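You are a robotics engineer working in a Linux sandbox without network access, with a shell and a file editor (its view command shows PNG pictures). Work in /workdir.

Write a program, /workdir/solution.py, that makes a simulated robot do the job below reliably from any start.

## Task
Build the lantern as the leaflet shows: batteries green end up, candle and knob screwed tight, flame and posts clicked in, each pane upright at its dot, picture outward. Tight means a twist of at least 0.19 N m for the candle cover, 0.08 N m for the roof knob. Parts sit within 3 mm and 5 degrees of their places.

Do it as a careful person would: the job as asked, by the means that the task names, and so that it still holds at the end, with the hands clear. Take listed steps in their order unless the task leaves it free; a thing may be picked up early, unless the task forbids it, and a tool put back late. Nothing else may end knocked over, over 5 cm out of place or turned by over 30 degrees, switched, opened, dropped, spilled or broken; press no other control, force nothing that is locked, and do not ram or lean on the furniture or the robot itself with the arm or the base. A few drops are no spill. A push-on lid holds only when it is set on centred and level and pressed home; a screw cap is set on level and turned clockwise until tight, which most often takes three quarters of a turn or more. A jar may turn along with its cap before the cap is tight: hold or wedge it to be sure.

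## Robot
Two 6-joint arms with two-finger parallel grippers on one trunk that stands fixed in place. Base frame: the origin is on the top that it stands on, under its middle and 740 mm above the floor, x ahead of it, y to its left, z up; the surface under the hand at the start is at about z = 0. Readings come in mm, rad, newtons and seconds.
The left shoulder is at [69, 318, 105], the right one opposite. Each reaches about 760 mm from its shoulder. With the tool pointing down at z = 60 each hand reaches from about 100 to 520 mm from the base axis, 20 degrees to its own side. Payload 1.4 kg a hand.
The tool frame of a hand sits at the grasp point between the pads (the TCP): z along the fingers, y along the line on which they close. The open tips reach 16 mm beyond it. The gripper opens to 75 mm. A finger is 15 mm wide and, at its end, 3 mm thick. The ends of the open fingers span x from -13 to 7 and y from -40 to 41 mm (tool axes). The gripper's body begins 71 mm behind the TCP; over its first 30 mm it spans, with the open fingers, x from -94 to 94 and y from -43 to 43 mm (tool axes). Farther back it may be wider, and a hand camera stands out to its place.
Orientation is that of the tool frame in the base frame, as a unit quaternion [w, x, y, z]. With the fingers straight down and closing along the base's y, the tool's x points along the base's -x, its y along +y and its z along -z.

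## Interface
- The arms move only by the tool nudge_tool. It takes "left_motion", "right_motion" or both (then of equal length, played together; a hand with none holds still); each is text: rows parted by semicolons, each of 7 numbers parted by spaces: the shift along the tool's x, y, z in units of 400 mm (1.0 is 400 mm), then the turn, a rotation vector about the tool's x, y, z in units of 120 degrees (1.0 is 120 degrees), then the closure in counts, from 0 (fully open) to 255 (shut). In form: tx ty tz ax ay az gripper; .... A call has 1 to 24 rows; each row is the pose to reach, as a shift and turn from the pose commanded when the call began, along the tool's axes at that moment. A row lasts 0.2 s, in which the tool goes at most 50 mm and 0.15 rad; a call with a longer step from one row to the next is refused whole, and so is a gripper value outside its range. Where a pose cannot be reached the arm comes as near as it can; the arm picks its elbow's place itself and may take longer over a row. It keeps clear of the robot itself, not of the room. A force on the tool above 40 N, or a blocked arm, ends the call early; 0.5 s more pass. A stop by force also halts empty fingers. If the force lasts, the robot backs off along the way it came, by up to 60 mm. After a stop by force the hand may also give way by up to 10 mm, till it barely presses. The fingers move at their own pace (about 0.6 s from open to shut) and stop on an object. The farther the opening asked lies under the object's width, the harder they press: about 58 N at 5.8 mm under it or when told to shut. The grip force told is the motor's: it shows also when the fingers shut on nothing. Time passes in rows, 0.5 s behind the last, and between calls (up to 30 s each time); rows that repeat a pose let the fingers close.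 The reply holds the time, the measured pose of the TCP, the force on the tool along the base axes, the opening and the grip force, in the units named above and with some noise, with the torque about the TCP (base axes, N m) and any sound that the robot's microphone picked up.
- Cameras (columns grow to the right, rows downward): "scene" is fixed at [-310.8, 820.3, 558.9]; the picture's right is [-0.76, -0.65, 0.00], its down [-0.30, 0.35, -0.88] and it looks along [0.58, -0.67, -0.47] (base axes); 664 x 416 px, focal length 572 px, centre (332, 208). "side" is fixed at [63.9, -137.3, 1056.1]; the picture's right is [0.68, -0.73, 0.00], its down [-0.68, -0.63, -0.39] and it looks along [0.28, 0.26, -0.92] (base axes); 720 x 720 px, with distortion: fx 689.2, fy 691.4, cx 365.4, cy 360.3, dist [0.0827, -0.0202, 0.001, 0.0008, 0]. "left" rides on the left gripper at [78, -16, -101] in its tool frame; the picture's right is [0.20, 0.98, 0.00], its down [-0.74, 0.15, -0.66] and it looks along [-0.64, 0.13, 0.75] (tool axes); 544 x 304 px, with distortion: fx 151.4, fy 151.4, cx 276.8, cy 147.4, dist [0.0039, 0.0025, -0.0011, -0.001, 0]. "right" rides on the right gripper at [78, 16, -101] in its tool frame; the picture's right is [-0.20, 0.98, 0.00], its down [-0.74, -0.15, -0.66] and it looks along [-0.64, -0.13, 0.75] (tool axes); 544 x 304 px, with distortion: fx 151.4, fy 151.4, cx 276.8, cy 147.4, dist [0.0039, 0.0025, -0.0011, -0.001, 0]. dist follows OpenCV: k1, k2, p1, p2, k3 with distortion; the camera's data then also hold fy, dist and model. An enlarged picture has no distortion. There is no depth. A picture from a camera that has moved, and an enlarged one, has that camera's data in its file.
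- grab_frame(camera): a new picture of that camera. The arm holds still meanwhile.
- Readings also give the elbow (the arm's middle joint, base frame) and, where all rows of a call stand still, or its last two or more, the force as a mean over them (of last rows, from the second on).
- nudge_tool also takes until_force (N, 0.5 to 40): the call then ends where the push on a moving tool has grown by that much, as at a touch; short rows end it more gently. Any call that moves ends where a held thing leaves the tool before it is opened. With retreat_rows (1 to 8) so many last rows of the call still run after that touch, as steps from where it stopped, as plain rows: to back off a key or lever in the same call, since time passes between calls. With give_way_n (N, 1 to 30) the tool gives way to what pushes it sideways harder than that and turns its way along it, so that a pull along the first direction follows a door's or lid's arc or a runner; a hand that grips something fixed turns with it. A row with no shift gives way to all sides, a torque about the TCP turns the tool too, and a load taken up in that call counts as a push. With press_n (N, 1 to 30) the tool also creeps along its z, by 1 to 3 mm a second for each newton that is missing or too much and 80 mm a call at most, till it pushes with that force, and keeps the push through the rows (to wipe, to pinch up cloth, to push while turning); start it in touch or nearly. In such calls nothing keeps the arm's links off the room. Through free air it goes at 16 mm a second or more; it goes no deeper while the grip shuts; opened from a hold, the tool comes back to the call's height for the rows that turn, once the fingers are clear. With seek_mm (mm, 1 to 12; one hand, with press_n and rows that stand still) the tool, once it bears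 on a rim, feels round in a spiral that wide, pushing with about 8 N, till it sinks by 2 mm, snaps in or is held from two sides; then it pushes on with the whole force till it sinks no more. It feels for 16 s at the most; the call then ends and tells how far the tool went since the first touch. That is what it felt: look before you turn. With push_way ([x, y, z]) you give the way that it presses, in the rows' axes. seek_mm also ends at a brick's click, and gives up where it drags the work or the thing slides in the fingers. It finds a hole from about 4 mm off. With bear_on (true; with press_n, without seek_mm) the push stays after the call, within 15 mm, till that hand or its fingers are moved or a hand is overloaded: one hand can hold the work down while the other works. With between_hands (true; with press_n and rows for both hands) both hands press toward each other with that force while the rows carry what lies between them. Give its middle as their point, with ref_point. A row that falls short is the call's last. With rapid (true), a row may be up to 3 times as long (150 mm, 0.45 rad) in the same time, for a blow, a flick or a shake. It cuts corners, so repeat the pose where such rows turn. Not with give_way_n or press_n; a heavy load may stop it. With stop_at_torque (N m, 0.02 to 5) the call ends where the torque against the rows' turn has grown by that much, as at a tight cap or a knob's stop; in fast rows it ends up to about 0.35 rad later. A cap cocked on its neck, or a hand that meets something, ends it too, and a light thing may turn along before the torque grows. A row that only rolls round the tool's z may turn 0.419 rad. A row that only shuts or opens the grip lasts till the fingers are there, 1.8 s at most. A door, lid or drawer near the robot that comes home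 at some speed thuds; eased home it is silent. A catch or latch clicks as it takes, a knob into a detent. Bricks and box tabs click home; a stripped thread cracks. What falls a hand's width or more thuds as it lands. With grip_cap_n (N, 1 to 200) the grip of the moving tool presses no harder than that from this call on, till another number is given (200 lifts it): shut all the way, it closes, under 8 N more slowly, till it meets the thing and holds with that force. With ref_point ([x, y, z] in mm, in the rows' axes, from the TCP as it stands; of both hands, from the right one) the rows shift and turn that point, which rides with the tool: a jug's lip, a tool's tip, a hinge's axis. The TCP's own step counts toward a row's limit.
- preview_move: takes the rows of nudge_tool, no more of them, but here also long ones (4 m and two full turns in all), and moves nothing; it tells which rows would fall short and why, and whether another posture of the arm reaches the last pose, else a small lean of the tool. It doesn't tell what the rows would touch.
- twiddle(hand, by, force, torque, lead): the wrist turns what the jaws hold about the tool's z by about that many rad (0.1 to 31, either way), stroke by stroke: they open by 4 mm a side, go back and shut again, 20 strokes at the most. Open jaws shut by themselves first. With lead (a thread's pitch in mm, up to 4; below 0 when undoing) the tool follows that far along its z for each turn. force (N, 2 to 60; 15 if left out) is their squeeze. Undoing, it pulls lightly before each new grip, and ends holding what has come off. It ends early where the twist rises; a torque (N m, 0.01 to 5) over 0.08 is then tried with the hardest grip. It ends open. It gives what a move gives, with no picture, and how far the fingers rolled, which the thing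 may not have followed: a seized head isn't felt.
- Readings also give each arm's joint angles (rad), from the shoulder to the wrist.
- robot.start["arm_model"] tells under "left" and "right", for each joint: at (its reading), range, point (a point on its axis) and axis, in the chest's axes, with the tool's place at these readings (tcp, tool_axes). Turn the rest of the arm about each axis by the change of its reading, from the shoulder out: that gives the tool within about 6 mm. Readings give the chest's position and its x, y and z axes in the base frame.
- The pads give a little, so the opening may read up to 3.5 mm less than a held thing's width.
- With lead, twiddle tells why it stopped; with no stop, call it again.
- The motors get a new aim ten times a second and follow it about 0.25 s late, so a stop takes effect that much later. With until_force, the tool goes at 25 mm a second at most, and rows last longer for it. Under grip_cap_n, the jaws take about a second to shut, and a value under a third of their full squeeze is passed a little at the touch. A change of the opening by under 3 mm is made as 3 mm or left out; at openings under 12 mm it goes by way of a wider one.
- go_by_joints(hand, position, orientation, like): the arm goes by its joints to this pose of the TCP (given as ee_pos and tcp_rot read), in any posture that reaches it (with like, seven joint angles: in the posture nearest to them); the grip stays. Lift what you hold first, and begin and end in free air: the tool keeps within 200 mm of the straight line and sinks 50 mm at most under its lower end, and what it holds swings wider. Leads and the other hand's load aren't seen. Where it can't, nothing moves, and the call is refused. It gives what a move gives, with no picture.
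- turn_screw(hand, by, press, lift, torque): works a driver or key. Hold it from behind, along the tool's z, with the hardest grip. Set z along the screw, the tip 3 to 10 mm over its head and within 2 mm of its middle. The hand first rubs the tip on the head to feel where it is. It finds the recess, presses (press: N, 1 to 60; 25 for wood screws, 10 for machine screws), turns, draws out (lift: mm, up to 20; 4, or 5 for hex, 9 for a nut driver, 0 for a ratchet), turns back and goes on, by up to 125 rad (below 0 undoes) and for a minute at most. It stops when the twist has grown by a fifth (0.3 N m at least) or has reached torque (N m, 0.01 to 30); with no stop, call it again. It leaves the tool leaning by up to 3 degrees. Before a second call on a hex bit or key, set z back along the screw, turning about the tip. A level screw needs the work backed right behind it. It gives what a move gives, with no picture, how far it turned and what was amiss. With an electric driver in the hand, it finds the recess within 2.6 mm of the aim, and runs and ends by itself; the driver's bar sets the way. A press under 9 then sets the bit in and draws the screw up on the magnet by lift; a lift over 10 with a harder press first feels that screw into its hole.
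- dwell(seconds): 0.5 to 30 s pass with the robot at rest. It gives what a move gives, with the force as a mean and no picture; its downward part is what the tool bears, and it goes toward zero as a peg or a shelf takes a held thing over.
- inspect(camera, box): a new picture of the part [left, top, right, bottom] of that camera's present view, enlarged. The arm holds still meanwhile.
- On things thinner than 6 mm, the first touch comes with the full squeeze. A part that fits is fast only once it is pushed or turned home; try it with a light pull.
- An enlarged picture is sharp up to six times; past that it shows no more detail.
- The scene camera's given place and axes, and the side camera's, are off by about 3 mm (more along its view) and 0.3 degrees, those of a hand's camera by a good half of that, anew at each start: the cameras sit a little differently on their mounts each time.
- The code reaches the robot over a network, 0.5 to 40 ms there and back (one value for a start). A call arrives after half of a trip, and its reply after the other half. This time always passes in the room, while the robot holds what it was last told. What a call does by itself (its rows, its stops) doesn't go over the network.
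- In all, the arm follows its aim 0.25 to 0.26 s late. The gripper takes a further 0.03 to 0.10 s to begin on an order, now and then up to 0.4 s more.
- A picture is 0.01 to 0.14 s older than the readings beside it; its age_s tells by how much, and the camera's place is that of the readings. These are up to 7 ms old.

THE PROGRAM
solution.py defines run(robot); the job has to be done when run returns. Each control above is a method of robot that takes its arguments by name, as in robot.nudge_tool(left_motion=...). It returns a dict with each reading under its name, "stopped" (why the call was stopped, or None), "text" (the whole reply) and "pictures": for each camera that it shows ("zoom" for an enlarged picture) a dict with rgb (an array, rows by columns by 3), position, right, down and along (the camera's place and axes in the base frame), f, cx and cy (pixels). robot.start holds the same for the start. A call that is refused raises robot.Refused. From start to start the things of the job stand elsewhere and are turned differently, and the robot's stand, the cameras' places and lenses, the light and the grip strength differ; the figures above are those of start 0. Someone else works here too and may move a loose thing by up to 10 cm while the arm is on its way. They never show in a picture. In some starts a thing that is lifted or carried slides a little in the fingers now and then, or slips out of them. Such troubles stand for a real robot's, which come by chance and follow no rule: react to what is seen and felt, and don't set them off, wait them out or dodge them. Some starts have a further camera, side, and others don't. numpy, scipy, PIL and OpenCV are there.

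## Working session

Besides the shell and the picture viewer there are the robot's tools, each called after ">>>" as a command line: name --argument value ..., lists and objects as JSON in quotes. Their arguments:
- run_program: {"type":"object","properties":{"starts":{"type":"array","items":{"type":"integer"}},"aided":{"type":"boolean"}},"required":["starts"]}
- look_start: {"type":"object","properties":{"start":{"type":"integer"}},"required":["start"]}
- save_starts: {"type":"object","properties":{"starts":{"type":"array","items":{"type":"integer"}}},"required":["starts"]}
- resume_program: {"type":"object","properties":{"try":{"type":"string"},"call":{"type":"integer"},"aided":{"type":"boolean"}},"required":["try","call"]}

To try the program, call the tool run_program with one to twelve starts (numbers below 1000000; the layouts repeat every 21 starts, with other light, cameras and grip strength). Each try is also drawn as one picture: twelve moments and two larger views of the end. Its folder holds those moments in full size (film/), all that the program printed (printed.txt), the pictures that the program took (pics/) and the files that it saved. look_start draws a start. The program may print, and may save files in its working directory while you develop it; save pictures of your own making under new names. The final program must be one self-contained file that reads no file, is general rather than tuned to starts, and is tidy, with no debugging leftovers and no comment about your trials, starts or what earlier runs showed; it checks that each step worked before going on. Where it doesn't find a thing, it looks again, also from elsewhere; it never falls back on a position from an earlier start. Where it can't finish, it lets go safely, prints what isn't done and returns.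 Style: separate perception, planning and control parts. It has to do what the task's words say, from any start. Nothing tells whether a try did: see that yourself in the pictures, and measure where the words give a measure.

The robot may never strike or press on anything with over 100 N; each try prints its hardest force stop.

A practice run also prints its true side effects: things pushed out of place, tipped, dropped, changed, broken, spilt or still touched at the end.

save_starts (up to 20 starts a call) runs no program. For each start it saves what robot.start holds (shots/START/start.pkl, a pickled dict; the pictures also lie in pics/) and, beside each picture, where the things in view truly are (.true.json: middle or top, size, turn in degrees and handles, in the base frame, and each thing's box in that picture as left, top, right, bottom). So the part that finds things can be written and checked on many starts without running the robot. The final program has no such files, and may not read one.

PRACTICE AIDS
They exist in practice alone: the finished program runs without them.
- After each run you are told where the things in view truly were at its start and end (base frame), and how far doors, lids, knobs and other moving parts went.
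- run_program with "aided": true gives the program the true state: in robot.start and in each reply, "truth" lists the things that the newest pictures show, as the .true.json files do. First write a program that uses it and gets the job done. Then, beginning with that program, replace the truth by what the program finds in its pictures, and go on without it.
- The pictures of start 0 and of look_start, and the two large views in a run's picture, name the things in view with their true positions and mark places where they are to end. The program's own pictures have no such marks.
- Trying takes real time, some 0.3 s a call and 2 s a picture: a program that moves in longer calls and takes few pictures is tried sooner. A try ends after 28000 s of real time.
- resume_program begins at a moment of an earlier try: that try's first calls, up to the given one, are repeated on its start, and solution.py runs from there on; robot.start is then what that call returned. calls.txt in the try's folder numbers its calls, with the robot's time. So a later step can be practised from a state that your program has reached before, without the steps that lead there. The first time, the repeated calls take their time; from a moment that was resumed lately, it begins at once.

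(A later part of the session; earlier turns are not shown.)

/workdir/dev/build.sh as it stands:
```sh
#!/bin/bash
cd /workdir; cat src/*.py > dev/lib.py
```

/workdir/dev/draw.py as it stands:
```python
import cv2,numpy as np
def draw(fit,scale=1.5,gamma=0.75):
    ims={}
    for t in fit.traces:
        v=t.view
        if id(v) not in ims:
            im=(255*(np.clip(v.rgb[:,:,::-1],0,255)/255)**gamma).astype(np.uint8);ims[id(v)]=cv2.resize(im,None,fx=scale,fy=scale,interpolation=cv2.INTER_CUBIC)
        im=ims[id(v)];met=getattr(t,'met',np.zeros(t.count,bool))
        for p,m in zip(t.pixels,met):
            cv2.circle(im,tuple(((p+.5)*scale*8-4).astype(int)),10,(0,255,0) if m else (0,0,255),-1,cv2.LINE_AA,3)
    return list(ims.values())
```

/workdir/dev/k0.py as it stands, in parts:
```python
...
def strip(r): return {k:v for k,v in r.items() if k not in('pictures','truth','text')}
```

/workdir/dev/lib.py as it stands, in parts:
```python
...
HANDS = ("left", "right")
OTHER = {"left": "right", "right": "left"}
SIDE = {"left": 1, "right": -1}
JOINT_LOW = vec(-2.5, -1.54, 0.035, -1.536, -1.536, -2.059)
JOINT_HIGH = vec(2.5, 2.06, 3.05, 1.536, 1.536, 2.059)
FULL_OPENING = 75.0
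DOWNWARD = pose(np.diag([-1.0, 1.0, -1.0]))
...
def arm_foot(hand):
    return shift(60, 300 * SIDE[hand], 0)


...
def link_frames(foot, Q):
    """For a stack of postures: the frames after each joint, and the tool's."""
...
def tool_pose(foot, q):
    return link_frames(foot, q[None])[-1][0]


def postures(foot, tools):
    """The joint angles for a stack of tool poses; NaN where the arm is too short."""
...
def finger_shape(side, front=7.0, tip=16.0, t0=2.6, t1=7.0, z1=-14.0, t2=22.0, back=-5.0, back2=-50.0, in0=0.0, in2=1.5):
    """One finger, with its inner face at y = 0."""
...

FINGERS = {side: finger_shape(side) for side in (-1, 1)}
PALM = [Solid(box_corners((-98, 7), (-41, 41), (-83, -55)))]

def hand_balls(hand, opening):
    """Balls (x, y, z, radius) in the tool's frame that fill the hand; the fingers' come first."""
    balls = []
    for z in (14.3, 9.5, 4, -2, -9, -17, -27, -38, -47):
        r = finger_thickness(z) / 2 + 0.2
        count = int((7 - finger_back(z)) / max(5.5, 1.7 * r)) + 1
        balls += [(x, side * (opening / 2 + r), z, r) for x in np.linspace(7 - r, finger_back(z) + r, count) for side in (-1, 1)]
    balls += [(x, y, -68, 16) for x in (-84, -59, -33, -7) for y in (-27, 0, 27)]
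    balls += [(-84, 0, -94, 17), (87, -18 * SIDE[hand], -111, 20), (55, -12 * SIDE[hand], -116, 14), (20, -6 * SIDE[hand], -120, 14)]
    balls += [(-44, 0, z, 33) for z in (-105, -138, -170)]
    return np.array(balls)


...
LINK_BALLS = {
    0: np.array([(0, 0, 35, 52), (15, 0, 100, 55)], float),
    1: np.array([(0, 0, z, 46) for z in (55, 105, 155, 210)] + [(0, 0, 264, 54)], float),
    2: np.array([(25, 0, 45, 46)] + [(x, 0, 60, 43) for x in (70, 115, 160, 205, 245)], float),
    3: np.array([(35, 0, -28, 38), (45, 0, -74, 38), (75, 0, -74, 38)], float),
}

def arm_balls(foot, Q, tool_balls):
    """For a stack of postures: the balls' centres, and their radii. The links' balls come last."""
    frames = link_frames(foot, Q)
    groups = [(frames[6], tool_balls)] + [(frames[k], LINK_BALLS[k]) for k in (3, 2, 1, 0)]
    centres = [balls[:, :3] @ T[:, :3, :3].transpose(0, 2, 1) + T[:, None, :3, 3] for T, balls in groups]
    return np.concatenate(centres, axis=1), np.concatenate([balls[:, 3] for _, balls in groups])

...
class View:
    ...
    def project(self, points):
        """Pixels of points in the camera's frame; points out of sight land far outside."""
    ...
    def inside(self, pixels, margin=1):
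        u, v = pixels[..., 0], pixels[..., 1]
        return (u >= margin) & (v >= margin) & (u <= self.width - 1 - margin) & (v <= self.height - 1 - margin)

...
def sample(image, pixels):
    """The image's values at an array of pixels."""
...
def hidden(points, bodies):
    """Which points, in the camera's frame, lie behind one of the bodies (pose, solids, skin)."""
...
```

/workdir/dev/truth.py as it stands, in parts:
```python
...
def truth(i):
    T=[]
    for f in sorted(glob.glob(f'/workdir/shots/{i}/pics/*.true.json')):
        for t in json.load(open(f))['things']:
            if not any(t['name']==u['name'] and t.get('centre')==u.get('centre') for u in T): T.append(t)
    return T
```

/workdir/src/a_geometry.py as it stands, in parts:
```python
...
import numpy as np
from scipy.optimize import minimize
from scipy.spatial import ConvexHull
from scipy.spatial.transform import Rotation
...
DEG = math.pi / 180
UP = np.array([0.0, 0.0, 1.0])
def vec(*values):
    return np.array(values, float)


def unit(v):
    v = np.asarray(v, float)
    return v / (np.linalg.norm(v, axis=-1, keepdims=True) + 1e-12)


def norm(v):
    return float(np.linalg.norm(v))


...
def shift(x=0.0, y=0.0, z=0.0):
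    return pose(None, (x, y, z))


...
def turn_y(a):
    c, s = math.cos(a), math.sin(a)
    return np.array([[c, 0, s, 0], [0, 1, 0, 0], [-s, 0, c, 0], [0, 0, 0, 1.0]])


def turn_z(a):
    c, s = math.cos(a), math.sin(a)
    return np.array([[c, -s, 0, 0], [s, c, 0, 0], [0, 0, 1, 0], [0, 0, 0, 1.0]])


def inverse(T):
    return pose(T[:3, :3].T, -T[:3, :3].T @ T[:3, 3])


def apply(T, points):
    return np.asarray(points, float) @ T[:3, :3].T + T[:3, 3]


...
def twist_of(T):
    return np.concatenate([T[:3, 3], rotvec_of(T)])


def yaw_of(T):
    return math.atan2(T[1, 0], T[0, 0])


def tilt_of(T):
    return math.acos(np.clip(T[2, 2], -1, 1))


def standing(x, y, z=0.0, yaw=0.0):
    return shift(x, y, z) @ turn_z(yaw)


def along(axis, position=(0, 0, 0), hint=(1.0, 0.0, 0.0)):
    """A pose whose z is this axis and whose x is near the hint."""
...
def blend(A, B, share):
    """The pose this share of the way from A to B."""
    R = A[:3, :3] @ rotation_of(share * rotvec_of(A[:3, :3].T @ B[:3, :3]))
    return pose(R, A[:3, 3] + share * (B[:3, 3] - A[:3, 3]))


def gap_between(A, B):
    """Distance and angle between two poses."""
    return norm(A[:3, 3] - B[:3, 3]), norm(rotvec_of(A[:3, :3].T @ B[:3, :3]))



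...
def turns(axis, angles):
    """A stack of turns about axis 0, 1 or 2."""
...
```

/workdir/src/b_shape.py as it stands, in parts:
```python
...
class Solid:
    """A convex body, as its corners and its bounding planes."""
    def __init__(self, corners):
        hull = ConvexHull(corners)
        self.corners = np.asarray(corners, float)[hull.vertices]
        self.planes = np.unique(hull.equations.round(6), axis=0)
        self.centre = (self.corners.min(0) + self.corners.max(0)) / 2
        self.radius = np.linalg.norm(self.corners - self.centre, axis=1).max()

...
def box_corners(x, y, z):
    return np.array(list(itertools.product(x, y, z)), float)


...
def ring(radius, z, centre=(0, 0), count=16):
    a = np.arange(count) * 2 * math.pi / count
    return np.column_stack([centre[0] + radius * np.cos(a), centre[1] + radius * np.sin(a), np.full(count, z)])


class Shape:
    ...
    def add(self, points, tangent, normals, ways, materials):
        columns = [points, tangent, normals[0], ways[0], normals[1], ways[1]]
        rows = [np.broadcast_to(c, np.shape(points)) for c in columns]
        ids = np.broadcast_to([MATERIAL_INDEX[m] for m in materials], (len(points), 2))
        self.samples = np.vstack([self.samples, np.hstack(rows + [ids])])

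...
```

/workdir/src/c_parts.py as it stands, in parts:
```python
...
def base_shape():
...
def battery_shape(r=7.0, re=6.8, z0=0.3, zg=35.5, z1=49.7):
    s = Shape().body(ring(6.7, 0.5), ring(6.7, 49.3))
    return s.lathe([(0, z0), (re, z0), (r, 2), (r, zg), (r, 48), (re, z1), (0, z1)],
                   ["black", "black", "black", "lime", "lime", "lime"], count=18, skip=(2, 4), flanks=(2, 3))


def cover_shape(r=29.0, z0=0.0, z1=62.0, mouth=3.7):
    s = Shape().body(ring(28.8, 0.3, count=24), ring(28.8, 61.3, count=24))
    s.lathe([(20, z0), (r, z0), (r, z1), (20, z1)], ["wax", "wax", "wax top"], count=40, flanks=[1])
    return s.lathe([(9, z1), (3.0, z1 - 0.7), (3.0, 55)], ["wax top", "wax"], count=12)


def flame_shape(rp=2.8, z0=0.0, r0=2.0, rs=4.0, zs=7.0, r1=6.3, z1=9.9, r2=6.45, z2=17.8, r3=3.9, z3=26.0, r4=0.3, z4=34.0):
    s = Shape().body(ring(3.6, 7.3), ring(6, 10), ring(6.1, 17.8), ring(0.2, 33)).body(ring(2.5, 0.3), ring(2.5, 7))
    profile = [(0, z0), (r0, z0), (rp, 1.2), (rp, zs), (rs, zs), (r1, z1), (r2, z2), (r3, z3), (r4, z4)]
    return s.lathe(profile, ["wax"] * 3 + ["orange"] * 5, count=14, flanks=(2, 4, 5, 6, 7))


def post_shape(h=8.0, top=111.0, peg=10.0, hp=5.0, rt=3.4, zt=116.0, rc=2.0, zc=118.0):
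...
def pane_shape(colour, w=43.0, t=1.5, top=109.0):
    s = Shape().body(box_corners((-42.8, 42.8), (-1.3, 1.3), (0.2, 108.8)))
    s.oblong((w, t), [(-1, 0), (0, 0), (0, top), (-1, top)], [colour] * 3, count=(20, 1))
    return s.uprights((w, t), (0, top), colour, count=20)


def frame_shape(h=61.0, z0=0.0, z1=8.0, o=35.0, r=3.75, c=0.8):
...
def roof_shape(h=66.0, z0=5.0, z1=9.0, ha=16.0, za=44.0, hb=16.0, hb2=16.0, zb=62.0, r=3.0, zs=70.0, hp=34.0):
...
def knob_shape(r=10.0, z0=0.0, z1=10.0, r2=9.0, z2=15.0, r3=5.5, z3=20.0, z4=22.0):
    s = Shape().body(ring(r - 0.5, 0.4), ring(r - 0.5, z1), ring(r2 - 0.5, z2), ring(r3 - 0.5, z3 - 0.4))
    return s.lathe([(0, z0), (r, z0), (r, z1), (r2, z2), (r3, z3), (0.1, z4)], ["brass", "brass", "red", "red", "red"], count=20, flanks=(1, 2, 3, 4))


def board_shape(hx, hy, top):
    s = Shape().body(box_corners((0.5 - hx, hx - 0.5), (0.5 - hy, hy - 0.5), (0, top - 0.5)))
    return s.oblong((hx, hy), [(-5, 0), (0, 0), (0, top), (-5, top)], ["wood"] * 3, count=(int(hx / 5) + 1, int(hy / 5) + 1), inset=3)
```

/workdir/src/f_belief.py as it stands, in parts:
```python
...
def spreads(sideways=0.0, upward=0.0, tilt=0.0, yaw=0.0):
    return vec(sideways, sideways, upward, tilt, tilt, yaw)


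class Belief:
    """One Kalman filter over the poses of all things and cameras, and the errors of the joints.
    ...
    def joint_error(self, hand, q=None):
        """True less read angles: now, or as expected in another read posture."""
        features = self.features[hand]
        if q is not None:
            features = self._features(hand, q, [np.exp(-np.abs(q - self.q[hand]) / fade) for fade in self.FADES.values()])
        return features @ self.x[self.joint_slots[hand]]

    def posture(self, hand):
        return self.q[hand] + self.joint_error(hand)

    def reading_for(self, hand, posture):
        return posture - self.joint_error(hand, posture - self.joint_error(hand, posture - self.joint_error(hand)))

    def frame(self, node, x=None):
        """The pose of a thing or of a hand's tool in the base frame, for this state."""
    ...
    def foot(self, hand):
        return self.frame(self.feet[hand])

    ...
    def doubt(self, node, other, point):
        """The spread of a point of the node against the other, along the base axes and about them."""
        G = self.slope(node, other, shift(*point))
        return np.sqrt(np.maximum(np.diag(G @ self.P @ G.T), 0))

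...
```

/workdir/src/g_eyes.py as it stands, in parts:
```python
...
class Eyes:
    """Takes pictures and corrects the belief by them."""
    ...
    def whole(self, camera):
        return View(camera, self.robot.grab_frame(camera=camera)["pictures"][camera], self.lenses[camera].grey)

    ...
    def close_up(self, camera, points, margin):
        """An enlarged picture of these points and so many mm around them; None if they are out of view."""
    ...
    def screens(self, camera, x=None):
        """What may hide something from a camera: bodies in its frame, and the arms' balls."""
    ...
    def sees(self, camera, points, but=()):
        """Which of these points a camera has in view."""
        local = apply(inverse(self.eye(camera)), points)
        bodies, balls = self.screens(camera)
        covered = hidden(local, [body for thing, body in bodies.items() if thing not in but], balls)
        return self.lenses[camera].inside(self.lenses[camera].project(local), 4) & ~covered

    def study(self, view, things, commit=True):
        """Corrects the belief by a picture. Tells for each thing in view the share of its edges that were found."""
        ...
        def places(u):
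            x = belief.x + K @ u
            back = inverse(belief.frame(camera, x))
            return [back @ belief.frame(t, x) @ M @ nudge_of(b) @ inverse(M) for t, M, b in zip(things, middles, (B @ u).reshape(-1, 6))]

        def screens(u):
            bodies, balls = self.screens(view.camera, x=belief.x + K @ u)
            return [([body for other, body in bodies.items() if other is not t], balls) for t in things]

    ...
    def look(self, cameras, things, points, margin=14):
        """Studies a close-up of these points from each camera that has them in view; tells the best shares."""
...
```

```bash
cd /workdir && python3 - <<'E'
p='src/b_shape.py';s=open(p).read()
s=s.replace('''        self.planes = np.unique''','''        self.seams = np.asarray(corners, float)[np.vstack([hull.simplices[:, [k, k - 1]] for k in range(3)])]
        self.planes = np.unique''')
s+='''

class Kind:
    """A sort of thing: its shape, how many turns about z leave it alike (0: any), and its width in a grip.

    A hold is a point of it between the pads, which close along its y, and how far that point
    lies inside the fingers' outline.
    """

    def __init__(self, name, shape, folds=1, width=0.0, holds=(), tilts=(0, 12, 22, 32, 42), skin=0.4):
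        self.name, self.shape, self.folds, self.width, self.skin = name, shape, folds, width, skin
        self.holds, self.tilts = holds, tilts
        corners = np.vstack([solid.corners for solid in shape.solids])
        self.low, self.high = corners.min(0), corners.max(0)
        self.middle = (self.low + self.high) / 2
        self.corners = box_corners(*zip(self.low, self.high))
        self.radius = float(np.linalg.norm(corners[:, :2], axis=1).max())
        seams = np.vstack([solid.seams for solid in shape.solids])
        share = np.linspace(0, 1, 15)[:, None, None]
        points = np.vstack([corners, (seams[:, 0] * share + seams[:, 1] * (1 - share)).reshape(-1, 3)])
        self.points = points[np.unique(np.round(points / max(7.0, self.radius / 5)), axis=0, return_index=True)[1]]
'''
open(p,'w').write(s)
p='src/c_parts.py';s=open(p).read()
s+='''

BASE = Kind("base", base_shape())
BATTERY = Kind("battery", battery_shape(), 0, 14.0, [((0, 0, 43), 8)])
COVER = Kind("candle cover", cover_shape(), 0, 58.0, [((0, 0, 48), 10)], (0, 10, 20, 30, 40))
FLAME = Kind("flame", flame_shape(), 0, 12.8, [((0, 0, 15), 6.2)], (-48, -42, 0, 22, 40, 70, 76))
POST = Kind("post", post_shape(), 4, 16.0, [((0, 0, 80), 10), ((0, 0, 98), 10)])
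PANES = {colour: Kind(name + " pane", pane_shape(colour), 1, 3.0, [((x, 0, 92), 11) for x in (-14, 0, 14)], (25, 32, 39, 46, 53))
         for colour, name in (("green", "giraffe"), ("blue", "fish"), ("pink", "flower"), ("yellow", "butterfly"))}
FRAME = Kind("top frame", frame_shape(), 4, 26.0, [((x, y, 5), 8) for x in (-8, 8) for y in (-48, 48)])
ROOF = Kind("roof", roof_shape(), 4, 32.0, [((0, 0, 55), 8)])
KNOB = Kind("knob", knob_shape(), 0, 20.0, [((0, 0, 10), 7)])
BAR = Kind("bar", board_shape(105, 22, 16), 2)
PANE_RACK = Kind("pane rack", board_shape(115, 65, 14), 2)
POST_RACK = Kind("post rack", board_shape(105, 24, 18), 2)
STAND = Kind("stand", board_shape(70, 35, 18), 2)
'''
open(p,'w').write(s)
p='src/d_robot.py';s=open(p).read()
s=s.replace('''FINGERS = {side: finger_shape(side) for side in (-1, 1)}''','''FINGER_KINDS = {side: Kind("finger", finger_shape(side), skin=1.0) for side in (-1, 1)}''')
s=s.replace('''

def arm_balls''','''COARSE_BALLS = 7 + sum(len(balls) for balls in LINK_BALLS.values())


def arm_balls''')
s=s.replace('''def hand_balls(''','''def pad_point(bite):
    """The point in the tool's frame that lies this far inside both long edges of the fingers."""
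    return vec(7 - bite, 0, 28 - 2.414 * bite)


def hand_balls(''')
open(p,'w').write(s)
E
cat > src/i_plan.py <<'E'


# ============================================================================
# Planning: room to move, routes, grips and viewpoints
# ============================================================================

FIXTURES = [Solid(np.vstack([ring(56, 0), ring(56, 75)])), Solid(np.vstack([ring(36, 0), ring(36, 900)])),
            Solid(box_corners((705, 900), (-1200, 1200), (0, 900)))]
REST = vec(0.0, -0.75, 1.75, 0.9, 0.0, 0.0)


class Room:
    """The obstacles for one arm, as now believed, with the hand at some opening and perhaps carrying something."""

    FAR = 45.0

    def __init__(self, belief, hand, opening=None, load=None, ignore=(), other=None, extra=()):
        """load is (kind, pose in the tool's frame); other holds postures of the other arm (default: as it stands)."""
        self.foot = belief.foot(hand)
        self.error = belief.joint_error(hand)
        held = belief.held(hand)
        if load is None and held is not None and held not in ignore:
            load = held.kind, held.local
        self.tool_balls = self.filled(hand, belief.opening[hand] if opening is None else opening, load)
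        bodies = [(np.eye(4), solid) for solid in FIXTURES] + list(extra)
        for thing in belief.things:
            if thing not in ignore and thing.parent not in HANDS:
                bodies += [(belief.frame(thing), solid) for solid in thing.kind.shape.solids]
        self.bodies = []
        for T, solid in bodies:
            corners = apply(T, solid.corners)
            self.bodies.append((solid.planes @ inverse(T), corners.min(0), corners.max(0)))
        mate = OTHER[hand]
        other = belief.posture(mate)[None] if other is None else np.reshape(other, (-1, 6))
        carried = belief.held(mate)
        balls = self.filled(mate, belief.opening[mate], carried and (carried.kind, carried.local))
        centres, radii = arm_balls(belief.foot(mate), other, balls)
        self.mate = centres.reshape(-1, 3), np.tile(radii, len(other))
        if len(other):
            self.mate = self.coarse(*self.mate)

    @staticmethod
    def filled(hand, opening, load):
        balls = hand_balls(hand, opening)
        if load:
            points = apply(load[1], load[0].points)
            balls = np.vstack([np.column_stack([points, np.ones(len(points))]), balls])
        return balls

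    @staticmethod
    def coarse(centres, radii):
        """Fewer, larger balls in place of the small ones."""
        small = radii < 14
        cells = np.unique(np.round(centres[small] / 24), axis=0) * 24
        return np.vstack([cells, centres[~small]]), np.concatenate([np.full(len(cells), 20.0), radii[~small]])

    def slack(self, Q):
        """How far postures stay inside the joints' ranges."""
        read = Q - self.error
        return np.nan_to_num(np.minimum(read - JOINT_LOW, JOINT_HIGH - read).min(-1), nan=-9.0)

    def clearance(self, Q):
        """For a stack of postures: the least distance to anything, up to FAR."""
        centres, radii = arm_balls(self.foot, np.reshape(Q, (-1, 6)), self.tool_balls)
        fixed = len(LINK_BALLS[0]) + 1
        own = len(LINK_BALLS[0]) + len(LINK_BALLS[1])
        tool = len(self.tool_balls)
        gaps = np.linalg.norm(centres[:, :tool, None] - centres[:, None, -own:], axis=-1) - radii[:tool, None] - radii[-own:]
        least = gaps.min((1, 2)) + 4
        points, radii = centres[:, :-fixed].reshape(-1, 3), np.tile(radii[:-fixed], len(centres))
        gaps = np.minimum(points[:, 2] - radii, self.FAR)
        reach = radii + self.FAR
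        top, bottom = points + reach[:, None], points - reach[:, None]
        extent = bottom.min(0), top.max(0)
        for planes, low, high in self.bodies:
            if (extent[0] < high).all() and (extent[1] > low).all():
                near = np.flatnonzero((bottom[:, 2] < high[2]) & (bottom[:, 0] < high[0]) & (top[:, 0] > low[0]))
                near = near[(bottom[near, 1] < high[1]) & (top[near, 1] > low[1])]
                if len(near):
                    gaps[near] = np.minimum(gaps[near], (points[near] @ planes[:, :3].T + planes[:, 3]).max(1) - radii[near])
        others, sizes = self.mate
        near = ((others + sizes[:, None] > extent[0]) & (others - sizes[:, None] < extent[1])).all(1)
        if near.any():
            gaps = np.minimum(gaps, (cdist(points, others[near]) - sizes[near]).min(1) - radii - 10)
        return np.minimum(least, gaps.reshape(len(centres), -1).min(1))


TRAVEL = vec(380, 380, 330, 230, 170, 110)


def travel(a, b):
    """About how far the hand goes between postures."""
    return np.linalg.norm((a - b) * TRAVEL, axis=-1)


def route(room, start, goal, margin=26.0):
    """Postures from start to goal whose straight joins keep clear; None if there are none."""
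    ends = np.array([start, goal])
    tight = room.clearance(ends)

    def clear(Q):
        need = np.minimum(margin, (np.minimum(0.7 * tight, tight) - 1 + 0.16 * travel(Q[:, None], ends)).min(1))
        return room.clearance(Q) >= need

    def joined(a, b):
        Q = np.linspace(a, b, int(travel(a, b) / 14) + 3)[1:-1]
        return clear(Q[len(Q) // 8::4]).all() and clear(Q).all()

    if joined(start, goal):
        return ends
    rng = np.random.default_rng(0)
    lifts = [vec(0, -up, -bend, 0.6 * bend, 0, 0) for up in (0.12, 0.25, 0.45, 0.7) for bend in (-0.5 * up, 0, 0.7 * up)]
    nodes = [q + lift for q in (start, goal, (start + goal) / 2) for lift in lifts]
    nodes += [np.concatenate([q[:1], REST[1:4], q[4:]]) for q in ends]
    for spread in (0.0, 0.15, 0.35, 0.7):
        drawn = [nodes[k] + spread * rng.standard_normal(6) for k in rng.integers(len(nodes), size=50 if spread else 0)]
        drawn += [q + 0.4 * spread * rng.standard_normal(6) for q in ends for _ in range(12 if spread else 0)]
        Q = np.clip(nodes + drawn, JOINT_LOW + room.error + 0.03, JOINT_HIGH + room.error - 0.03)
        Q = np.vstack([ends, Q[clear(Q)]])
        cost, known = travel(Q[:, None], Q) + 40, set()
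        for _ in range(260):
            distance, before = dijkstra(cost, indices=0, return_predecessors=True)
            if not np.isfinite(distance[1]):
                break
            path = [1]
            while path[0]:
                path.insert(0, before[path[0]])
            steps = [step for step in zip(path, path[1:]) if step not in known]
            if not steps:
                return Q[path]
            if joined(*Q[list(steps[0])]):
                known.add(steps[0])
            else:
                cost[steps[0]] = cost[steps[0][::-1]] = 0
    return None


def grip_pose(point, bite, tilt):
    """The tool's pose in a part's frame; a positive tilt takes the camera's side down."""
    return shift(*point) @ turn_y(-tilt) @ DOWNWARD @ shift(*-pad_point(bite))


def grips_of(kind):
    """All grips of a kind, as poses of the tool in its frame, leaving out those that its symmetry gives."""
    sides = (0, math.pi) if kind.folds == 1 else (0,)
    return [turn_z(side) @ grip_pose(point, bite, tilt * DEG) for side in sides for point, bite in kind.holds for tilt in kind.tilts]


def likenesses(kind):
    """The turns about its z that leave a kind alike."""
    count = kind.folds or 24
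    return turns(2, np.arange(count) * 2 * math.pi / count)


def levelled(kind, T):
    """The same pose, but with a lying round thing rolled so that its y is level."""
    return along(T[:3, 2], T[:3, 3], UP) if kind.folds == 0 and tilt_of(T) > 0.7 else T


def rate(room, tools, lift, least=1.5):
    """The cost of working at each tool pose and of coming straight down on it from so high; and the postures."""
    tools = np.reshape(tools, (-1, 4, 4))
    stack = np.array([postures(room.foot, shift(0, 0, z) @ tools) for z in (0, lift / 2, lift)])
    slack = room.slack(stack).min(0)
    cost = np.full(len(tools), np.inf)
    able = np.flatnonzero((slack > 0.05) & (stack[:, :, 2].min(0) > 0.5))
    if len(able):
        Q = stack[0, able]
        gap = room.clearance(Q)
        gap[gap > least] = np.minimum(gap[gap > least], room.clearance(stack[2, able[gap > least]])) if (gap > least).any() else 0
        comfort = 3 * np.maximum(1 - slack[able] / 0.25, 0) ** 2 + 0.25 * Q[:, 4] ** 2 + 0.08 * Q[:, 5] ** 2
        comfort += 1.5 * np.maximum(1.1 - Q[:, 2], 0) ** 2 + 3 * np.maximum(1 - (gap - least) / 9, 0) ** 2
        cost[able] = np.where(gap > least, comfort, np.inf)
    return cost, stack[0]


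VIEW_POSTURES = np.random.default_rng(2).uniform((-1.9, -1.1, 0.6, -1.35, -1.25, -1.8), (1.9, 1.3, 2.7, 1.35, 1.25, 1.8), (70000, 6))


def viewpoint(eyes, hand, points, wish, room, screens=((), ()), ignore=(), margin=30.0):
    """A posture from which a hand's camera sees the points; wish(offsets of the eye) gives the cost of each place.

    screens holds further balls that block the view.
    """
    belief, lens = eyes.belief, eyes.lenses[hand]
    now = belief.posture(hand)
    Q = np.vstack([now, VIEW_POSTURES])
    mount = inverse(belief.frame(hand)) @ eyes.eye(hand)
    cameras = link_frames(room.foot, Q)[-1] @ mount
    middle = np.mean(points, axis=0)
    local = np.einsum("nji,nj->ni", cameras[:, :3, :3], middle - cameras[:, :3, 3])
    cost = wish(cameras[:, :3, 3] - middle) + travel(Q, now) / 900 + 0.8 * (1 - unit(local)[:, 2]) + 0.25
    cost[0] -= 0.45
    order = np.flatnonzero(lens.inside(lens.project(local), 35))
    order = order[np.argsort(cost[order])[:900]]
    own = [(inverse(mount) @ shift(0, side * FULL_OPENING / 2, 0), FINGER_KINDS[side].shape.solids, 9.0) for side in (-1, 1)]
    nothing = np.zeros((0, 3)), np.zeros(0)
    order = order[~hidden(local[order], own + [(inverse(mount), PALM, 12.0)], nothing)]
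    things = [(belief.frame(t), t.kind.shape.solids) for t in belief.things if t.parent not in HANDS and t not in ignore]
    for point in points:
        bodies = [(shift(*-point) @ T, solids, 1.0) for T, solids in things]
        balls = np.reshape(screens[0], (-1, 3)) - point, np.asarray(screens[1], float)
        cost[order] += 3.0 / len(points) * hidden(cameras[order, :3, 3] - point, bodies, balls)
    order = order[np.argsort(cost[order])]
    for at in range(0, len(order), 60):
        batch = order[at:at + 60]
        free = room.clearance(Q[batch]) >= margin
        if free.any():
            return Q[batch[free][0]]
    return None
E
cat > src/j_control.py <<'E'


# ============================================================================
# Control: moving the arms
# ============================================================================

class Trouble(Exception):
    """A step did not go as it should."""


def quaternion_of(T):
    x, y, z, w = Rotation.from_matrix(T[:3, :3]).as_quat()
    return [w, x, y, z]


class Arms:
    """Sends motions, given in true poses and postures, and keeps the belief's readings up to date."""

    def __init__(self, robot, belief):
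        self.robot, self.belief = robot, belief
        self.reply = robot.start
        self.aim = {hand: belief.q[hand].copy() for hand in HANDS}
        self.closure = {hand: 0 for hand in HANDS}
        self.adrift = {hand: True for hand in HANDS}

    def _take(self, reply, approach=None):
        self.reply = reply
        self.belief.read(reply, approach)
        return reply

    def play(self, hand, aims, closure=None, **options):
        """Plays rows of read postures. Tells why it stopped early, or None."""
        closures = np.broadcast_to(self.closure[hand] if closure is None else closure, len(aims))
        for at in range(0, len(aims), 24):
            chunk = np.array(aims[at:at + 24])
            back = inverse(tool_pose(arm_foot(hand), self.aim[hand]))
            rows = ["%.6f %.6f %.6f %.6f %.6f %.6f %d" % (*twist_of(back @ T) / np.repeat([400, 120 * DEG], 3), c)
                    for T, c in zip(link_frames(arm_foot(hand), chunk)[-1], closures[at:at + 24])]
            reply = self.robot.nudge_tool(**{hand + "_motion": "; ".join(rows)}, **options)
            trail = np.vstack([self.belief.q[hand], chunk])
            apart = np.abs(trail - chunk[-1]) > 0.012
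            last = len(trail) - 1 - np.argmax(apart[::-1], axis=0)
            came = np.where(apart.any(0), trail[last, np.arange(6)], self.belief.q[hand])
            self._take(reply, None if reply["stopped"] else {hand: came})
            self.closure[hand], self.aim[hand] = int(closures[at:at + 24][-1]), chunk[-1]
            if reply["stopped"] or "press_n" in options:
                self.aim[hand], self.adrift[hand] = self.belief.q[hand].copy(), True
                return reply["stopped"]
        return None

    def anchor(self, hand):
        """Makes the commanded pose known again, in free air, after the robot has changed it by itself."""
        if self.adrift[hand]:
            q = np.clip(self.belief.q[hand], JOINT_LOW + 0.02, JOINT_HIGH - 0.02)
            T = tool_pose(arm_foot(hand), q)
            try:
                self._take(self.robot.go_by_joints(hand=hand, position=T[:3, 3].tolist(), orientation=quaternion_of(T)))
            except self.robot.Refused:
                pass
            self.aim[hand], self.adrift[hand] = q, False

    def paced(self, hand, path, pace=1.0):
        """Rows along straight joins of read postures, easing in and out and slowing at corners."""
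        rows = []
        for a, b in zip(path, path[1:]):
            tools = link_frames(arm_foot(hand), np.linspace(a, b, 9))[-1]
            need = max(max(d / 44, turn / 0.135) for d, turn in (gap_between(A, B) for A, B in zip(tools, tools[1:]))) * 8
            need = max(need, np.abs(b - a).max() / 0.17) / pace
            speeds = np.ones(1) if need < 0.5 else np.concatenate([[0.55], np.ones(max(math.ceil(need - 0.95), 0)), [0.4]])
            rows += [a + share * (b - a) for share in np.cumsum(speeds) / speeds.sum()]
        return rows

    def follow(self, hand, path, closure=None, pace=1.0):
        """Goes from where the arm is through these true postures."""
        aims = [self.aim[hand]] + [self.belief.reading_for(hand, q) for q in path]
        stopped = self.play(hand, self.paced(hand, aims, pace), closure)
        if stopped:
            raise Trouble(f"the {hand} arm was stopped on its way: {stopped}")

    def go(self, hand, goal, opening=None, margin=26.0, room=None):
        """Goes round all obstacles to a true posture."""
        belief = self.belief
        if opening is None and travel(belief.posture(hand), goal) < 1:
            return
        widest = max(belief.opening[hand], opening or 0)
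        for share in (1.0, 0.6, 0.3):
            path = route(room or Room(belief, hand, widest), belief.posture(hand), goal, margin * share)
            if path is not None:
                self.anchor(hand)
                return self.follow(hand, path[1:], None if opening is None else closure_for(opening), 0.5 + share / 2)
        raise Trouble(f"no free way for the {hand} arm")

    def aims_for(self, hand, tools):
        Q = postures(self.belief.foot(hand), np.array(tools))
        if np.isnan(Q).any():
            raise Trouble(f"out of the {hand} arm's reach")
        return np.array([self.belief.reading_for(hand, q) for q in Q])

    def line(self, hand, goal, step=14.0, keep=False, closure=None, **options):
        """Moves the tool straight to a true pose; with keep, the command leads the arm as it does now."""
        here = self.belief.frame(hand)
        distance, angle = gap_between(here, goal)
        count = max(1, math.ceil(max(distance / step, angle / 0.1)))
        shares = np.arange(1, count + 1) / count
        aims = self.aims_for(hand, [blend(here, goal, share) for share in shares])
        lead = self.aim[hand] - self.belief.q[hand]
        return self.play(hand, aims + lead * (1 if keep else 1 - shares[:, None]), closure, **options)

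    def set_opening(self, hand, opening, **options):
        self.play(hand, [self.aim[hand]], closure_for(opening), **options)

    def wait(self, seconds):
        return self._take(self.robot.dwell(seconds=seconds))


def closure_for(opening):
    return int(round(255 * (1 - np.clip(opening / FULL_OPENING, 0, 1))))
E
sed -i 's/^from scipy.optimize import minimize$/from scipy.sparse.csgraph import dijkstra/; s/^from scipy.spatial import ConvexHull$/from scipy.spatial import ConvexHull\nfrom scipy.spatial.distance import cdist/' src/a_geometry.py
cat > dev/scene.py <<'E'
"""dev: fill a belief from truth."""
import json,pickle
from lib import *
def load_start(s):
    st=pickle.load(open(f'/workdir/shots/{s}/start.pkl','rb'));T={}
    for c in ('side','scene','left','right'):
        try:
            for t in json.load(open(f'/workdir/shots/{s}/pics/000_{c}.true.json'))['things']: T[(t['name'],tuple(t['centre']))]=t
        except Exception: pass
    st['truth']=list(T.values());return st
KINDS={'lantern base':BASE,'battery':BATTERY,'candle cover':COVER,'flame tip':FLAME,'lantern post':POST,'top frame':FRAME,'lantern roof':ROOF,**{k.name:k for k in PANES.values()}}
def truth_pose(t):
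    k=KINDS[t['name']];x,y,z=t['centre'];a=t['yaw']*DEG;z0=t['foot_top_z'][0]
    if k is FLAME and t['tilt']>45: return k,shift(x,y,6.4)@turn_z(a)@turn_y(-89*DEG)@shift(0,0,-17)
    if k is POST: z0=z0-POST.low[2]
    return k,standing(x,y,z0,a)
def fill(b,truth):
    out={}
    for t in truth:
        if t['name'] not in KINDS: continue
        k,T=truth_pose(t);loose=k is POST or k in PANES.values()
        out.setdefault(k,[]).append(b.add(k,T,spreads(1.5 if loose else .5,.7 if loose else .1,.04 if loose else .002,.015)))
    if POST in out:
        ps=[b.frame(p) for p in out[POST]];c=np.mean([p[:3,3] for p in ps],0);d=ps[-1][:3,3]-ps[0][:3,3]
        out[POST_RACK]=[b.add(POST_RACK,standing(c[0],c[1],0,math.atan2(d[1],d[0])),spreads(2,.1,.002,.02))]
    ps=[b.frame(out[k][0]) for k in PANES.values() if k in out]
    if len(ps)==4:
        c=np.mean([p[:3,3] for p in ps],0);out[PANE_RACK]=[b.add(PANE_RACK,standing(c[0],c[1],0,yaw_of(ps[0])),spreads(2,.1,.002,.02))]
    return out
class Fake:
    def __init__(s,st): s.start=st
E
dev/build.sh; cd dev; cat > t1.py <<'E'
from scene import *
import time
np.set_printoptions(precision=2,suppress=True,linewidth=200)
st=load_start(0);b=Belief(st);th=fill(b,st['truth']);print(len(b.x),{k.name:len(k.points) for k in th})
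eyes=Eyes(Fake(st),b)
t=time.time();r=Room(b,'left');print(time.time()-t)
t=time.time();print(r.clearance(b.posture('left')),time.time()-t)
t=time.time();p=route(r,b.posture('left'),REST);print(p,time.time()-t)
for k in (BATTERY,COVER,FLAME,POST,PANES['green'],FRAME,ROOF):
  for h in HANDS:
    T=levelled(k,b.frame(th[k][0]));r=Room(b,h,min(k.width+20,75),other=[]);t=time.time();G=np.array(grips_of(k))
    tools=(T@likenesses(k))[None]@G[:,None];c,Q=rate(r,tools,35,.3);print(k.name,h,c.reshape(len(G),-1).min(1),round(time.time()-t,2))
T=b.frame(th[BASE][0]);t=time.time();q=viewpoint(eyes,'right',[apply(T,(0,0,45))],lambda o:((np.linalg.norm(o,axis=1)-220)/150)**2,Room(b,'right'));print(q,time.time()-t)
t=time.time();p=route(Room(b,'right'),b.posture('right'),q);print(p,time.time()-t)
for c in ('side','scene'):
    t=time.time();print({k.kind.name:round(v,2) for k,v in eyes.study(eyes.lenses[c],th[BASE]+th[COVER]+th[ROOF]+th[FRAME]).items()},time.time()-t,b.x[b.cameras[c].slot])
E
python3 t1.py
```

```text
240 {'base': 93, 'battery': 66, 'giraffe pane': 69, 'fish pane': 69, 'flower pane': 69, 'butterfly pane': 69, 'top frame': 72, 'roof': 102, 'candle cover': 368, 'flame': 29, 'post': 108, 'post rack': 58, 'pane rack': 62}
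0.0023148059844970703
[16.79] 0.0004973411560058594
None 0.6321725845336914
battery left [ inf  inf  inf 0.04 0.  ] 0.0
battery right [0. 0. 0. 0. 0.] 0.01
candle cover left [0.02 0.01 0.02 0.11 0.15] 0.01
candle cover right [0.04 0.09 0.09 0.02 0.01] 0.01
flame left [3.01 3.21  inf  inf  inf 2.5  2.2 ] 0.01
flame right [2.77 2.93  inf  inf  inf  inf  inf] 0.0
post left [ inf  inf  inf  inf  inf  inf  inf  inf 0.89 1.56] 0.0
post right [inf inf inf inf inf inf inf inf inf inf] 0.0
giraffe pane left [ inf  inf  inf  inf  inf  inf  inf  inf  inf  inf  inf  inf  inf  inf  inf 0.11 0.14 0.39 1.7   inf 0.04 0.07 0.13 1.21 4.   0.04 0.06 0.27 2.45  inf] 0.0
giraffe pane right [inf inf inf inf inf inf inf inf inf inf inf inf inf inf inf inf inf inf inf inf inf inf inf inf inf inf inf inf inf inf] 0.0
top frame left [ inf  inf  inf 0.03 0.04  inf  inf  inf 0.21 0.09  inf  inf  inf 0.04 0.04  inf  inf  inf 0.26 0.16] 0.0
top frame right [0.22 0.   0.   0.   0.   0.13 0.01 0.01 0.01 0.02 0.54 0.   0.   0.   0.   0.45 0.01 0.01 0.01 0.02] 0.01
roof left [1.31 0.02 0.05 0.09 0.13] 0.0
roof right [inf inf inf inf inf] 0.0
[ 1.02  0.63  1.15  1.23 -0.35  0.15] 0.16202354431152344
[[ 0.01  0.46  1.28  1.43 -0.    0.01]
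 [ 1.02  0.63  1.15  1.23 -0.35  0.15]] 0.00520777702331543
{'base': 0.98, 'candle cover': 0.84, 'roof': 0.9, 'top frame': 0.98} 0.09665274620056152 [-0.62  0.05  0.72 -0.   -0.    0.  ]
{'base': 0.88, 'candle cover': 0.86, 'roof': 0.74, 'top frame': 0.8} 0.05408191680908203 [-0.55 -0.45  2.76 -0.    0.    0.  ]
```

```bash
cd /workdir/dev; cat > t2.py <<'E'
from scene import *
np.set_printoptions(precision=1,suppress=True,linewidth=220)
st=load_start(0);b=Belief(st)
for q in (REST,vec(0,-.6,1.5,.9,0,0),vec(0,-.5,1.4,1,0,0),vec(0,-.4,1.4,1.2,0,0)): print(Room(b,'left').clearance(q),tool_pose(arm_foot('left'),q)[:3,3])
base=b.add(BASE,standing(250,0),spreads());posts=[b.add(POST,shift(250+48*x,48*y,24),spreads(),base) for x,y in CORNERS];b.add(COVER,shift(250,0,24),spreads(),base)
k=PANES['green'];k.tilts=(20,27,34,41,48,55,62);G=np.array(grips_of(k));h='left'
print('pane: best cost for lean side 0 / 1 by direction of pane normal (outward) relative to radial; rows r')
angs=np.arange(0,360,15);print('     ',angs*1.)
for rad in (200,250,300,350,400,450,500):
  out=[]
  for a in angs:
    base.local=standing(60+rad,300,0,(a+90)*DEG);r=Room(b,h,3,other=[])
    T=base.local@shift(0,-48,24);c,Q=rate(r,T@G,126,.3);c=c.reshape(2,-1);out.append(np.r_[c.min(1),k.tilts[c.argmin()%7]])
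  for row in np.array(out).T: print(rad,' '.join('%4.1f'%v if np.isfinite(v) else '   -' for v in row))
print('rack: side0/side1 per pane')
for s in range(21):
    st=load_start(s);b=Belief(st);th=fill(b,st['truth']);o=[]
    for kk in PANES.values():
        if kk not in th: continue
        for h in HANDS:
            c,Q=rate(Room(b,h,22,other=[]),b.frame(th[kk][0])@G,35,1.5);c=c.reshape(2,-1,7).min(1);o.append(h[0]+':'+'/'.join(''.join('#' if v<2 else '+' if v<9 else '.' for v in r) for r in c)) if np.isfinite(c).any() else 0
        o.append('|')
    print(s,' '.join(o))
E
python3 t2.py
```

```text
[45.] [287.  300.  361.7]
[45.] [309.6 300.  424.7]
[45.] [321.2 300.  416.7]
[45.] [319.3 300.  354. ]
pane: best cost for lean side 0 / 1 by direction of pane normal (outward) relative to radial; rows r
      [  0.  15.  30.  45.  60.  75.  90. 105. 120. 135. 150. 165. 180. 195. 210. 225. 240. 255. 270. 285. 300. 315. 330. 345.]
200    -    -    -    -    -    -    -    -    -    -    -    -    -    -    -  1.4  1.4  0.1  0.0  0.1  0.2  1.2    -    -
200    -    -    -  1.2  0.2  0.1  0.1  0.1  0.0  0.6    -    -    -    -    -    -    -    -    -    -    -    -    -    -
200 20.0 20.0 20.0 48.0 41.0 41.0 34.0 34.0 41.0 48.0 20.0 20.0 20.0 20.0 20.0 41.0 27.0 34.0 41.0 41.0 41.0 48.0 20.0 20.0
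250    -    -    -    -    -    -    -    -    -    -    -    -    -    -    -  0.1  0.0  0.0  0.0  0.0  0.1  0.4    -    -
250    -    -    -  0.4  0.1  0.0  0.0  0.0  0.0  0.1    -    -    -    -    -    -    -    -    -    -    -    -    -    -
250 20.0 20.0 20.0 48.0 41.0 41.0 41.0 41.0 41.0 41.0 20.0 20.0 20.0 20.0 20.0 41.0 41.0 41.0 41.0 41.0 41.0 48.0 20.0 20.0
300    -    -    -    -    -    -    -    -    -    -    -    -    -    -  0.9  0.1  0.0  0.0  0.0  0.0  0.1  0.2  2.1    -
300    -    -  2.1  0.2  0.1  0.0  0.0  0.0  0.0  0.1  0.9    -    -    -    -    -    -    -    -    -    -    -    -    -
300 20.0 20.0 48.0 41.0 41.0 41.0 41.0 41.0 41.0 41.0 48.0 20.0 20.0 20.0 48.0 41.0 41.0 41.0 41.0 41.0 41.0 41.0 48.0 20.0
350    -    -    -    -    -    -    -    -    -    -    -    -    -    -  0.5  0.1  0.0  0.0  0.0  0.0  0.1  0.2  2.2    -
350    -    -  2.2  0.2  0.1  0.0  0.0  0.0  0.0  0.1  0.5    -    -    -    -    -    -    -    -    -    -    -    -    -
350 20.0 20.0 48.0 41.0 41.0 41.0 41.0 41.0 41.0 41.0 48.0 20.0 20.0 20.0 48.0 41.0 41.0 41.0 41.0 41.0 41.0 41.0 48.0 20.0
400    -    -    -    -    -    -    -    -    -    -    -    -    -    -  0.4  0.1  0.0  0.0  0.0  0.0  0.1  0.3  3.3    -
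400    -    -  3.3  0.3  0.1  0.0  0.0  0.0  0.0  0.1  0.4    -    -    -    -    -    -    -    -    -    -    -    -    -
400 20.0 20.0 55.0 48.0 41.0 41.0 41.0 41.0 41.0 41.0 48.0 20.0 20.0 20.0 48.0 41.0 41.0 41.0 41.0 41.0 41.0 48.0 55.0 20.0
450    -    -    -    -    -    -    -    -    -    -    -    -    -    -  0.5  0.1  0.0  0.0  0.0  0.0  0.1  0.6    -    -
450    -    -    -  0.6  0.1  0.0  0.0  0.0  0.0  0.1  0.5    -    -    -    -    -    -    -    -    -    -    -    -    -
450 20.0 20.0 20.0 48.0 41.0 41.0 41.0 41.0 41.0 41.0 48.0 20.0 20.0 20.0 48.0 41.0 41.0 41.0 41.0 41.0 41.0 48.0 20.0 20.0
500    -    -    -    -    -    -    -    -    -    -    -    -    -    -  2.1  0.3  0.0  0.0  0.0  0.2  1.9    -    -    -
500    -    -    -    -  1.9  0.2  0.0  0.0  0.0  0.3  2.1    -    -    -    -    -    -    -    -    -    -    -    -    -
500 20.0 20.0 20.0 20.0 55.0 48.0 41.0 41.0 41.0 48.0 48.0 20.0 20.0 20.0 48.0 48.0 41.0 41.0 41.0 48.0 55.0 20.0 20.0 20.0
rack: side0/side1 per pane
0 l:......./####+.. r:......./......# | l:......./###.... | l:......./###++++ | l:......./######+ r:......./.....## |
1 l:......./######+ r:......./......# | l:......./###.... | l:......./###.... | l:+....../######+ |
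2 l:......./######+ r:......./......# | l:......./###.... | l:......./###.... | l:+....../######+ |
3 l:##+..../##..... | l:......./###.... | l:......./###++++ | l:##+..../###.... |
4 l:###..../....... r:......./####### | l:#######/....... | l:#######/....... r:......./..#.... | l:###..../....... r:......./.###### |
5 l:......./####### | l:......./###.... | l:......./###.... | l:......./####### |
6 l:#....../######. r:......./......# | l:......./###++++ | l:......./###.... | l:#....../######+ |
7 l:......./####### | l:......./###.... | l:......./###++++ | l:......./####### |
8 l:###..../....... r:......./####### | l:#######/....... r:......./..#.... | l:#######/....... r:......./.##.... | l:###..../....... r:......./####### |
9 l:###..../....... r:......./####### | l:#######/....... r:......./..#.... | l:#######/....... r:......./.##.... | l:###..../....... r:......./######. |
10 l:###..../....... r:......./####### | l:##+..../###.... | l:#....../##+.... | l:###..../....... r:......./.###### |
11 l:##++.../##..... | l:......./###.... | l:......./###++++ | l:###..../##+.... |
12 r:......./...#### | l:......./###.... | l:......./###++++ | l:##+..../##..... r:......./....### |
13 l:##+..../##..... | l:......./###.... | l:......./###.... | l:##+..../###.... |
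14 l:......./##..... r:......./.....## | l:......./###.... | l:......./###.... | l:#+...../####... |
15 l:###..../....... r:......./######+ | l:######./....... | l:####.../....... r:......./..#.... | l:###..../....... r:......./####### |
16 l:......./####### | l:......./###.... | l:......./###.... | l:......./####### |
17 l:###..../....... r:......./####### | l:#######/....... r:......./.##.... | l:######+/....... r:......./###.... | l:###..../....... r:......./####### |
18 l:###..../+...... | l:#....../###.... | l:#....../###.... | l:###..../#...... |
19 l:###..../....... r:......./..##### | l:#+...../###.... | l:......./###.... | l:###..../+...... r:......./...#### |
20 l:##+..../....... r:......./......# | l:+....../###.... | l:......./###.... | l:###..../#...... |
```

```bash
cd /workdir && python3 - <<'E'
p='src/i_plan.py';s=open(p).read()
s=s.replace('''        return np.minimum(least, gaps.reshape(len(centres), -1).min(1))''','''        gaps = gaps.reshape(len(centres), -1)
        gaps[:, fixed - own:] *= 3
        return np.minimum(least, gaps.min(1))''')
s=s.replace("REST = vec(0.0, -0.75, 1.75, 0.9, 0.0, 0.0)","REST = vec(0.0, -0.75, 1.75, 1.1, 0.0, 0.0)")
open(p,'w').write(s)
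E
cat > dev/harness.py <<'E'
"""dev: logging wrappers, checkpoints"""
import os,pickle,time,sys,copy
import numpy as np,cv2
import lib
from draw import draw
np.set_printoptions(precision=2,suppress=True,linewidth=220)
LOG=open('log.txt','a');T0=time.time()
def log(*a):
    print(*a,file=LOG);LOG.flush()
class Wrap:
    calls=0;sim=0
    def __init__(s,r,n=0): s.r=r;s.start=r.start;s.Refused=r.Refused;Wrap.calls=n;s.truth=None
    def __getattr__(s,name):
        f=getattr(s.r,name)
        def g(**k):
            Wrap.calls+=1
            out=f(**k)
            if out.get('truth'): s.truth=out['truth']
            if 'time_s' in out: Wrap.sim=out['time_s']
            if name not in('inspect','grab_frame'):
                h=k.get('hand') or ('left' if 'left_motion' in k else 'right');rows=k.get(h+'_motion','').count(';')+1
                txt=' | '.join(l for l in out['text'].split('\n') if l.strip() and not l.startswith(('left_','right_','time_s','chest')))
                log(f"  c{Wrap.calls} t{Wrap.sim:.1f} {name} {h} rows{rows}",{a:b for a,b in k.items() if a not in('left_motion','right_motion','hand','position','orientation')} or '','pos',out[h+'_ee_pos'],'F',out[h+'_force'],'M',out[h+'_ft_torque'],'w',out[h+'_width'],out[h+'_grip_force'],'STOP '+out['stopped'] if out['stopped'] else '',txt[:400])
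            return out
        return g
KEEP=[];SAVE={'views':False,'pics':True}
_fit=lib.Eyes.fit;_study=lib.Eyes.study;N=[0];FITS=[]
def fit(self,view,things):
    f,K=_fit(self,view,things);FITS.append((f,list(things)));return f,K
def study(self,view,things,*a,**k):
    FITS.clear();out=_study(self,view,things,*a,**k)
    if FITS:
        N[0]+=1;f,th=FITS[-1];name=f'{Wrap.calls:04d}_{N[0]:03d}'
        log(f'  v{name} {view.camera} f{view.focal[0]:.0f}',' '.join(f'{t.kind.name}:{s:.2f}' for t,s in out.items()),'n',FITS[0][0].counts,'chi %.1f'%(f.x@f.x))
        if SAVE['pics']:
            os.makedirs('dbg',exist_ok=True);ims=[draw(g,1.3)[0] for g in([FITS[0][0]])];cv2.imwrite(f'dbg/{name}.jpg',ims[0])
        if SAVE['views']:
            os.makedirs('views',exist_ok=True);f,th=FITS[0];v=copy.copy(view);v.rgb=v.rgb.astype(np.uint8)
            pickle.dump((v,[(t.kind.name,T,s,c,sc) for t,T,s,c,sc in zip(th,f.places(f.x),f.support,f.counts,f.screens(f.x))]),open(f'views/{name}.pkl','wb'))
    return out
lib.Eyes.fit=fit;lib.Eyes.study=study
E
cat > solution.py <<'E'
import sys;sys.path.insert(0,'/workdir/dev')
from lib import *
import lib,harness,scene
from harness import log
def run(robot):
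    robot=harness.Wrap(robot);harness.SAVE['views']=True
    b=Belief(robot.start);eyes=Eyes(robot,b);arms=Arms(robot,b)
    lib.FIXTURES.append(Solid(np.vstack([box_corners((535,900),(-900,900),(0,)),box_corners((620,900),(-900,900),(330,))])))
    for h in HANDS:
        arms.anchor(h);q=b.posture(h);arms.follow(h,[q-vec(0,.5,0,0,0,0),REST])
    T={}
    for c in('scene','side'):
        v=eyes.whole(c);T.update({(t['name'],tuple(t['centre'])):t for t in robot.truth})
    th=scene.fill(b,T.values())
    for name,lens in eyes.lenses.items():
        v=eyes.whole(name);g=np.array([[x,y,0.] for x in range(60,540,10) for y in range(-400,400,10)]);px=v.project(apply(inverse(eyes.eye(name)),g))[eyes.sees(name,g)]
        lens.grey=np.log(np.median(sample(v.rgb,px),0)+8);log(name,np.exp(lens.grey)-8,len(px))
    base=th[BASE][0];big=[base]+th[ROOF]+th[FRAME]+th[COVER]
    for c in('scene','side'):
        for t in big: eyes.look([c],[t],apply(b.frame(t),t.kind.corners))
    def visit(h,t,things,az,el,d):
        P=apply(b.frame(t),t.kind.middle);want=d*vec(math.cos(az)*math.cos(el),math.sin(az)*math.cos(el),math.sin(el))
        q=viewpoint(eyes,h,[P],lambda o:(np.linalg.norm(o-want,axis=1)/60)**2,Room(b,h),ignore=[t],margin=45)
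        arms.go(h,q,margin=45)
        for u in things: log(u.kind.name,eyes.look([h],[u],apply(b.frame(u),u.kind.corners),margin=12+3*b.doubt(u,b.cameras[h],P)[:3].max()),b.doubt(h,None,b.frame(h)[:3,3])[:3])
    for h in HANDS:
        s=SIDE[h]
        for az,el,d in((2.2*s,1.0,330),(1.2*s,1.1,300),(3*s,1.2,260),(2*s,.7,300)):
            visit(h,base,[base],az,el,d)
            F=b.frame(h);eyes.study(eyes.close_up(h,apply(F,box_corners((-20,7),(-55,55),(-30,16))),5),b.fingers[h].values())
        for k in((POST,PANES['green'],ROOF,POST_RACK,PANE_RACK) if h=='left' else (FRAME,COVER,BATTERY,FLAME,ROOF)):
            for az,el,d in((2.2*s,.9,230),(3.1,.5,230),(1.3*s,.7,200)):
                t=th[k][0];visit(h,t,[t],az,el,d)
        log(h,'joint',b.x[b.joint_slots[h]].reshape(6,6)*1e3,'foot',b.x[b.feet[h].slot],'cam',b.x[b.cameras[h].slot])
        arms.go(h,REST)
    print('done',harness.Wrap.sim)
E
dev/build.sh
```

```text
(no output)
```

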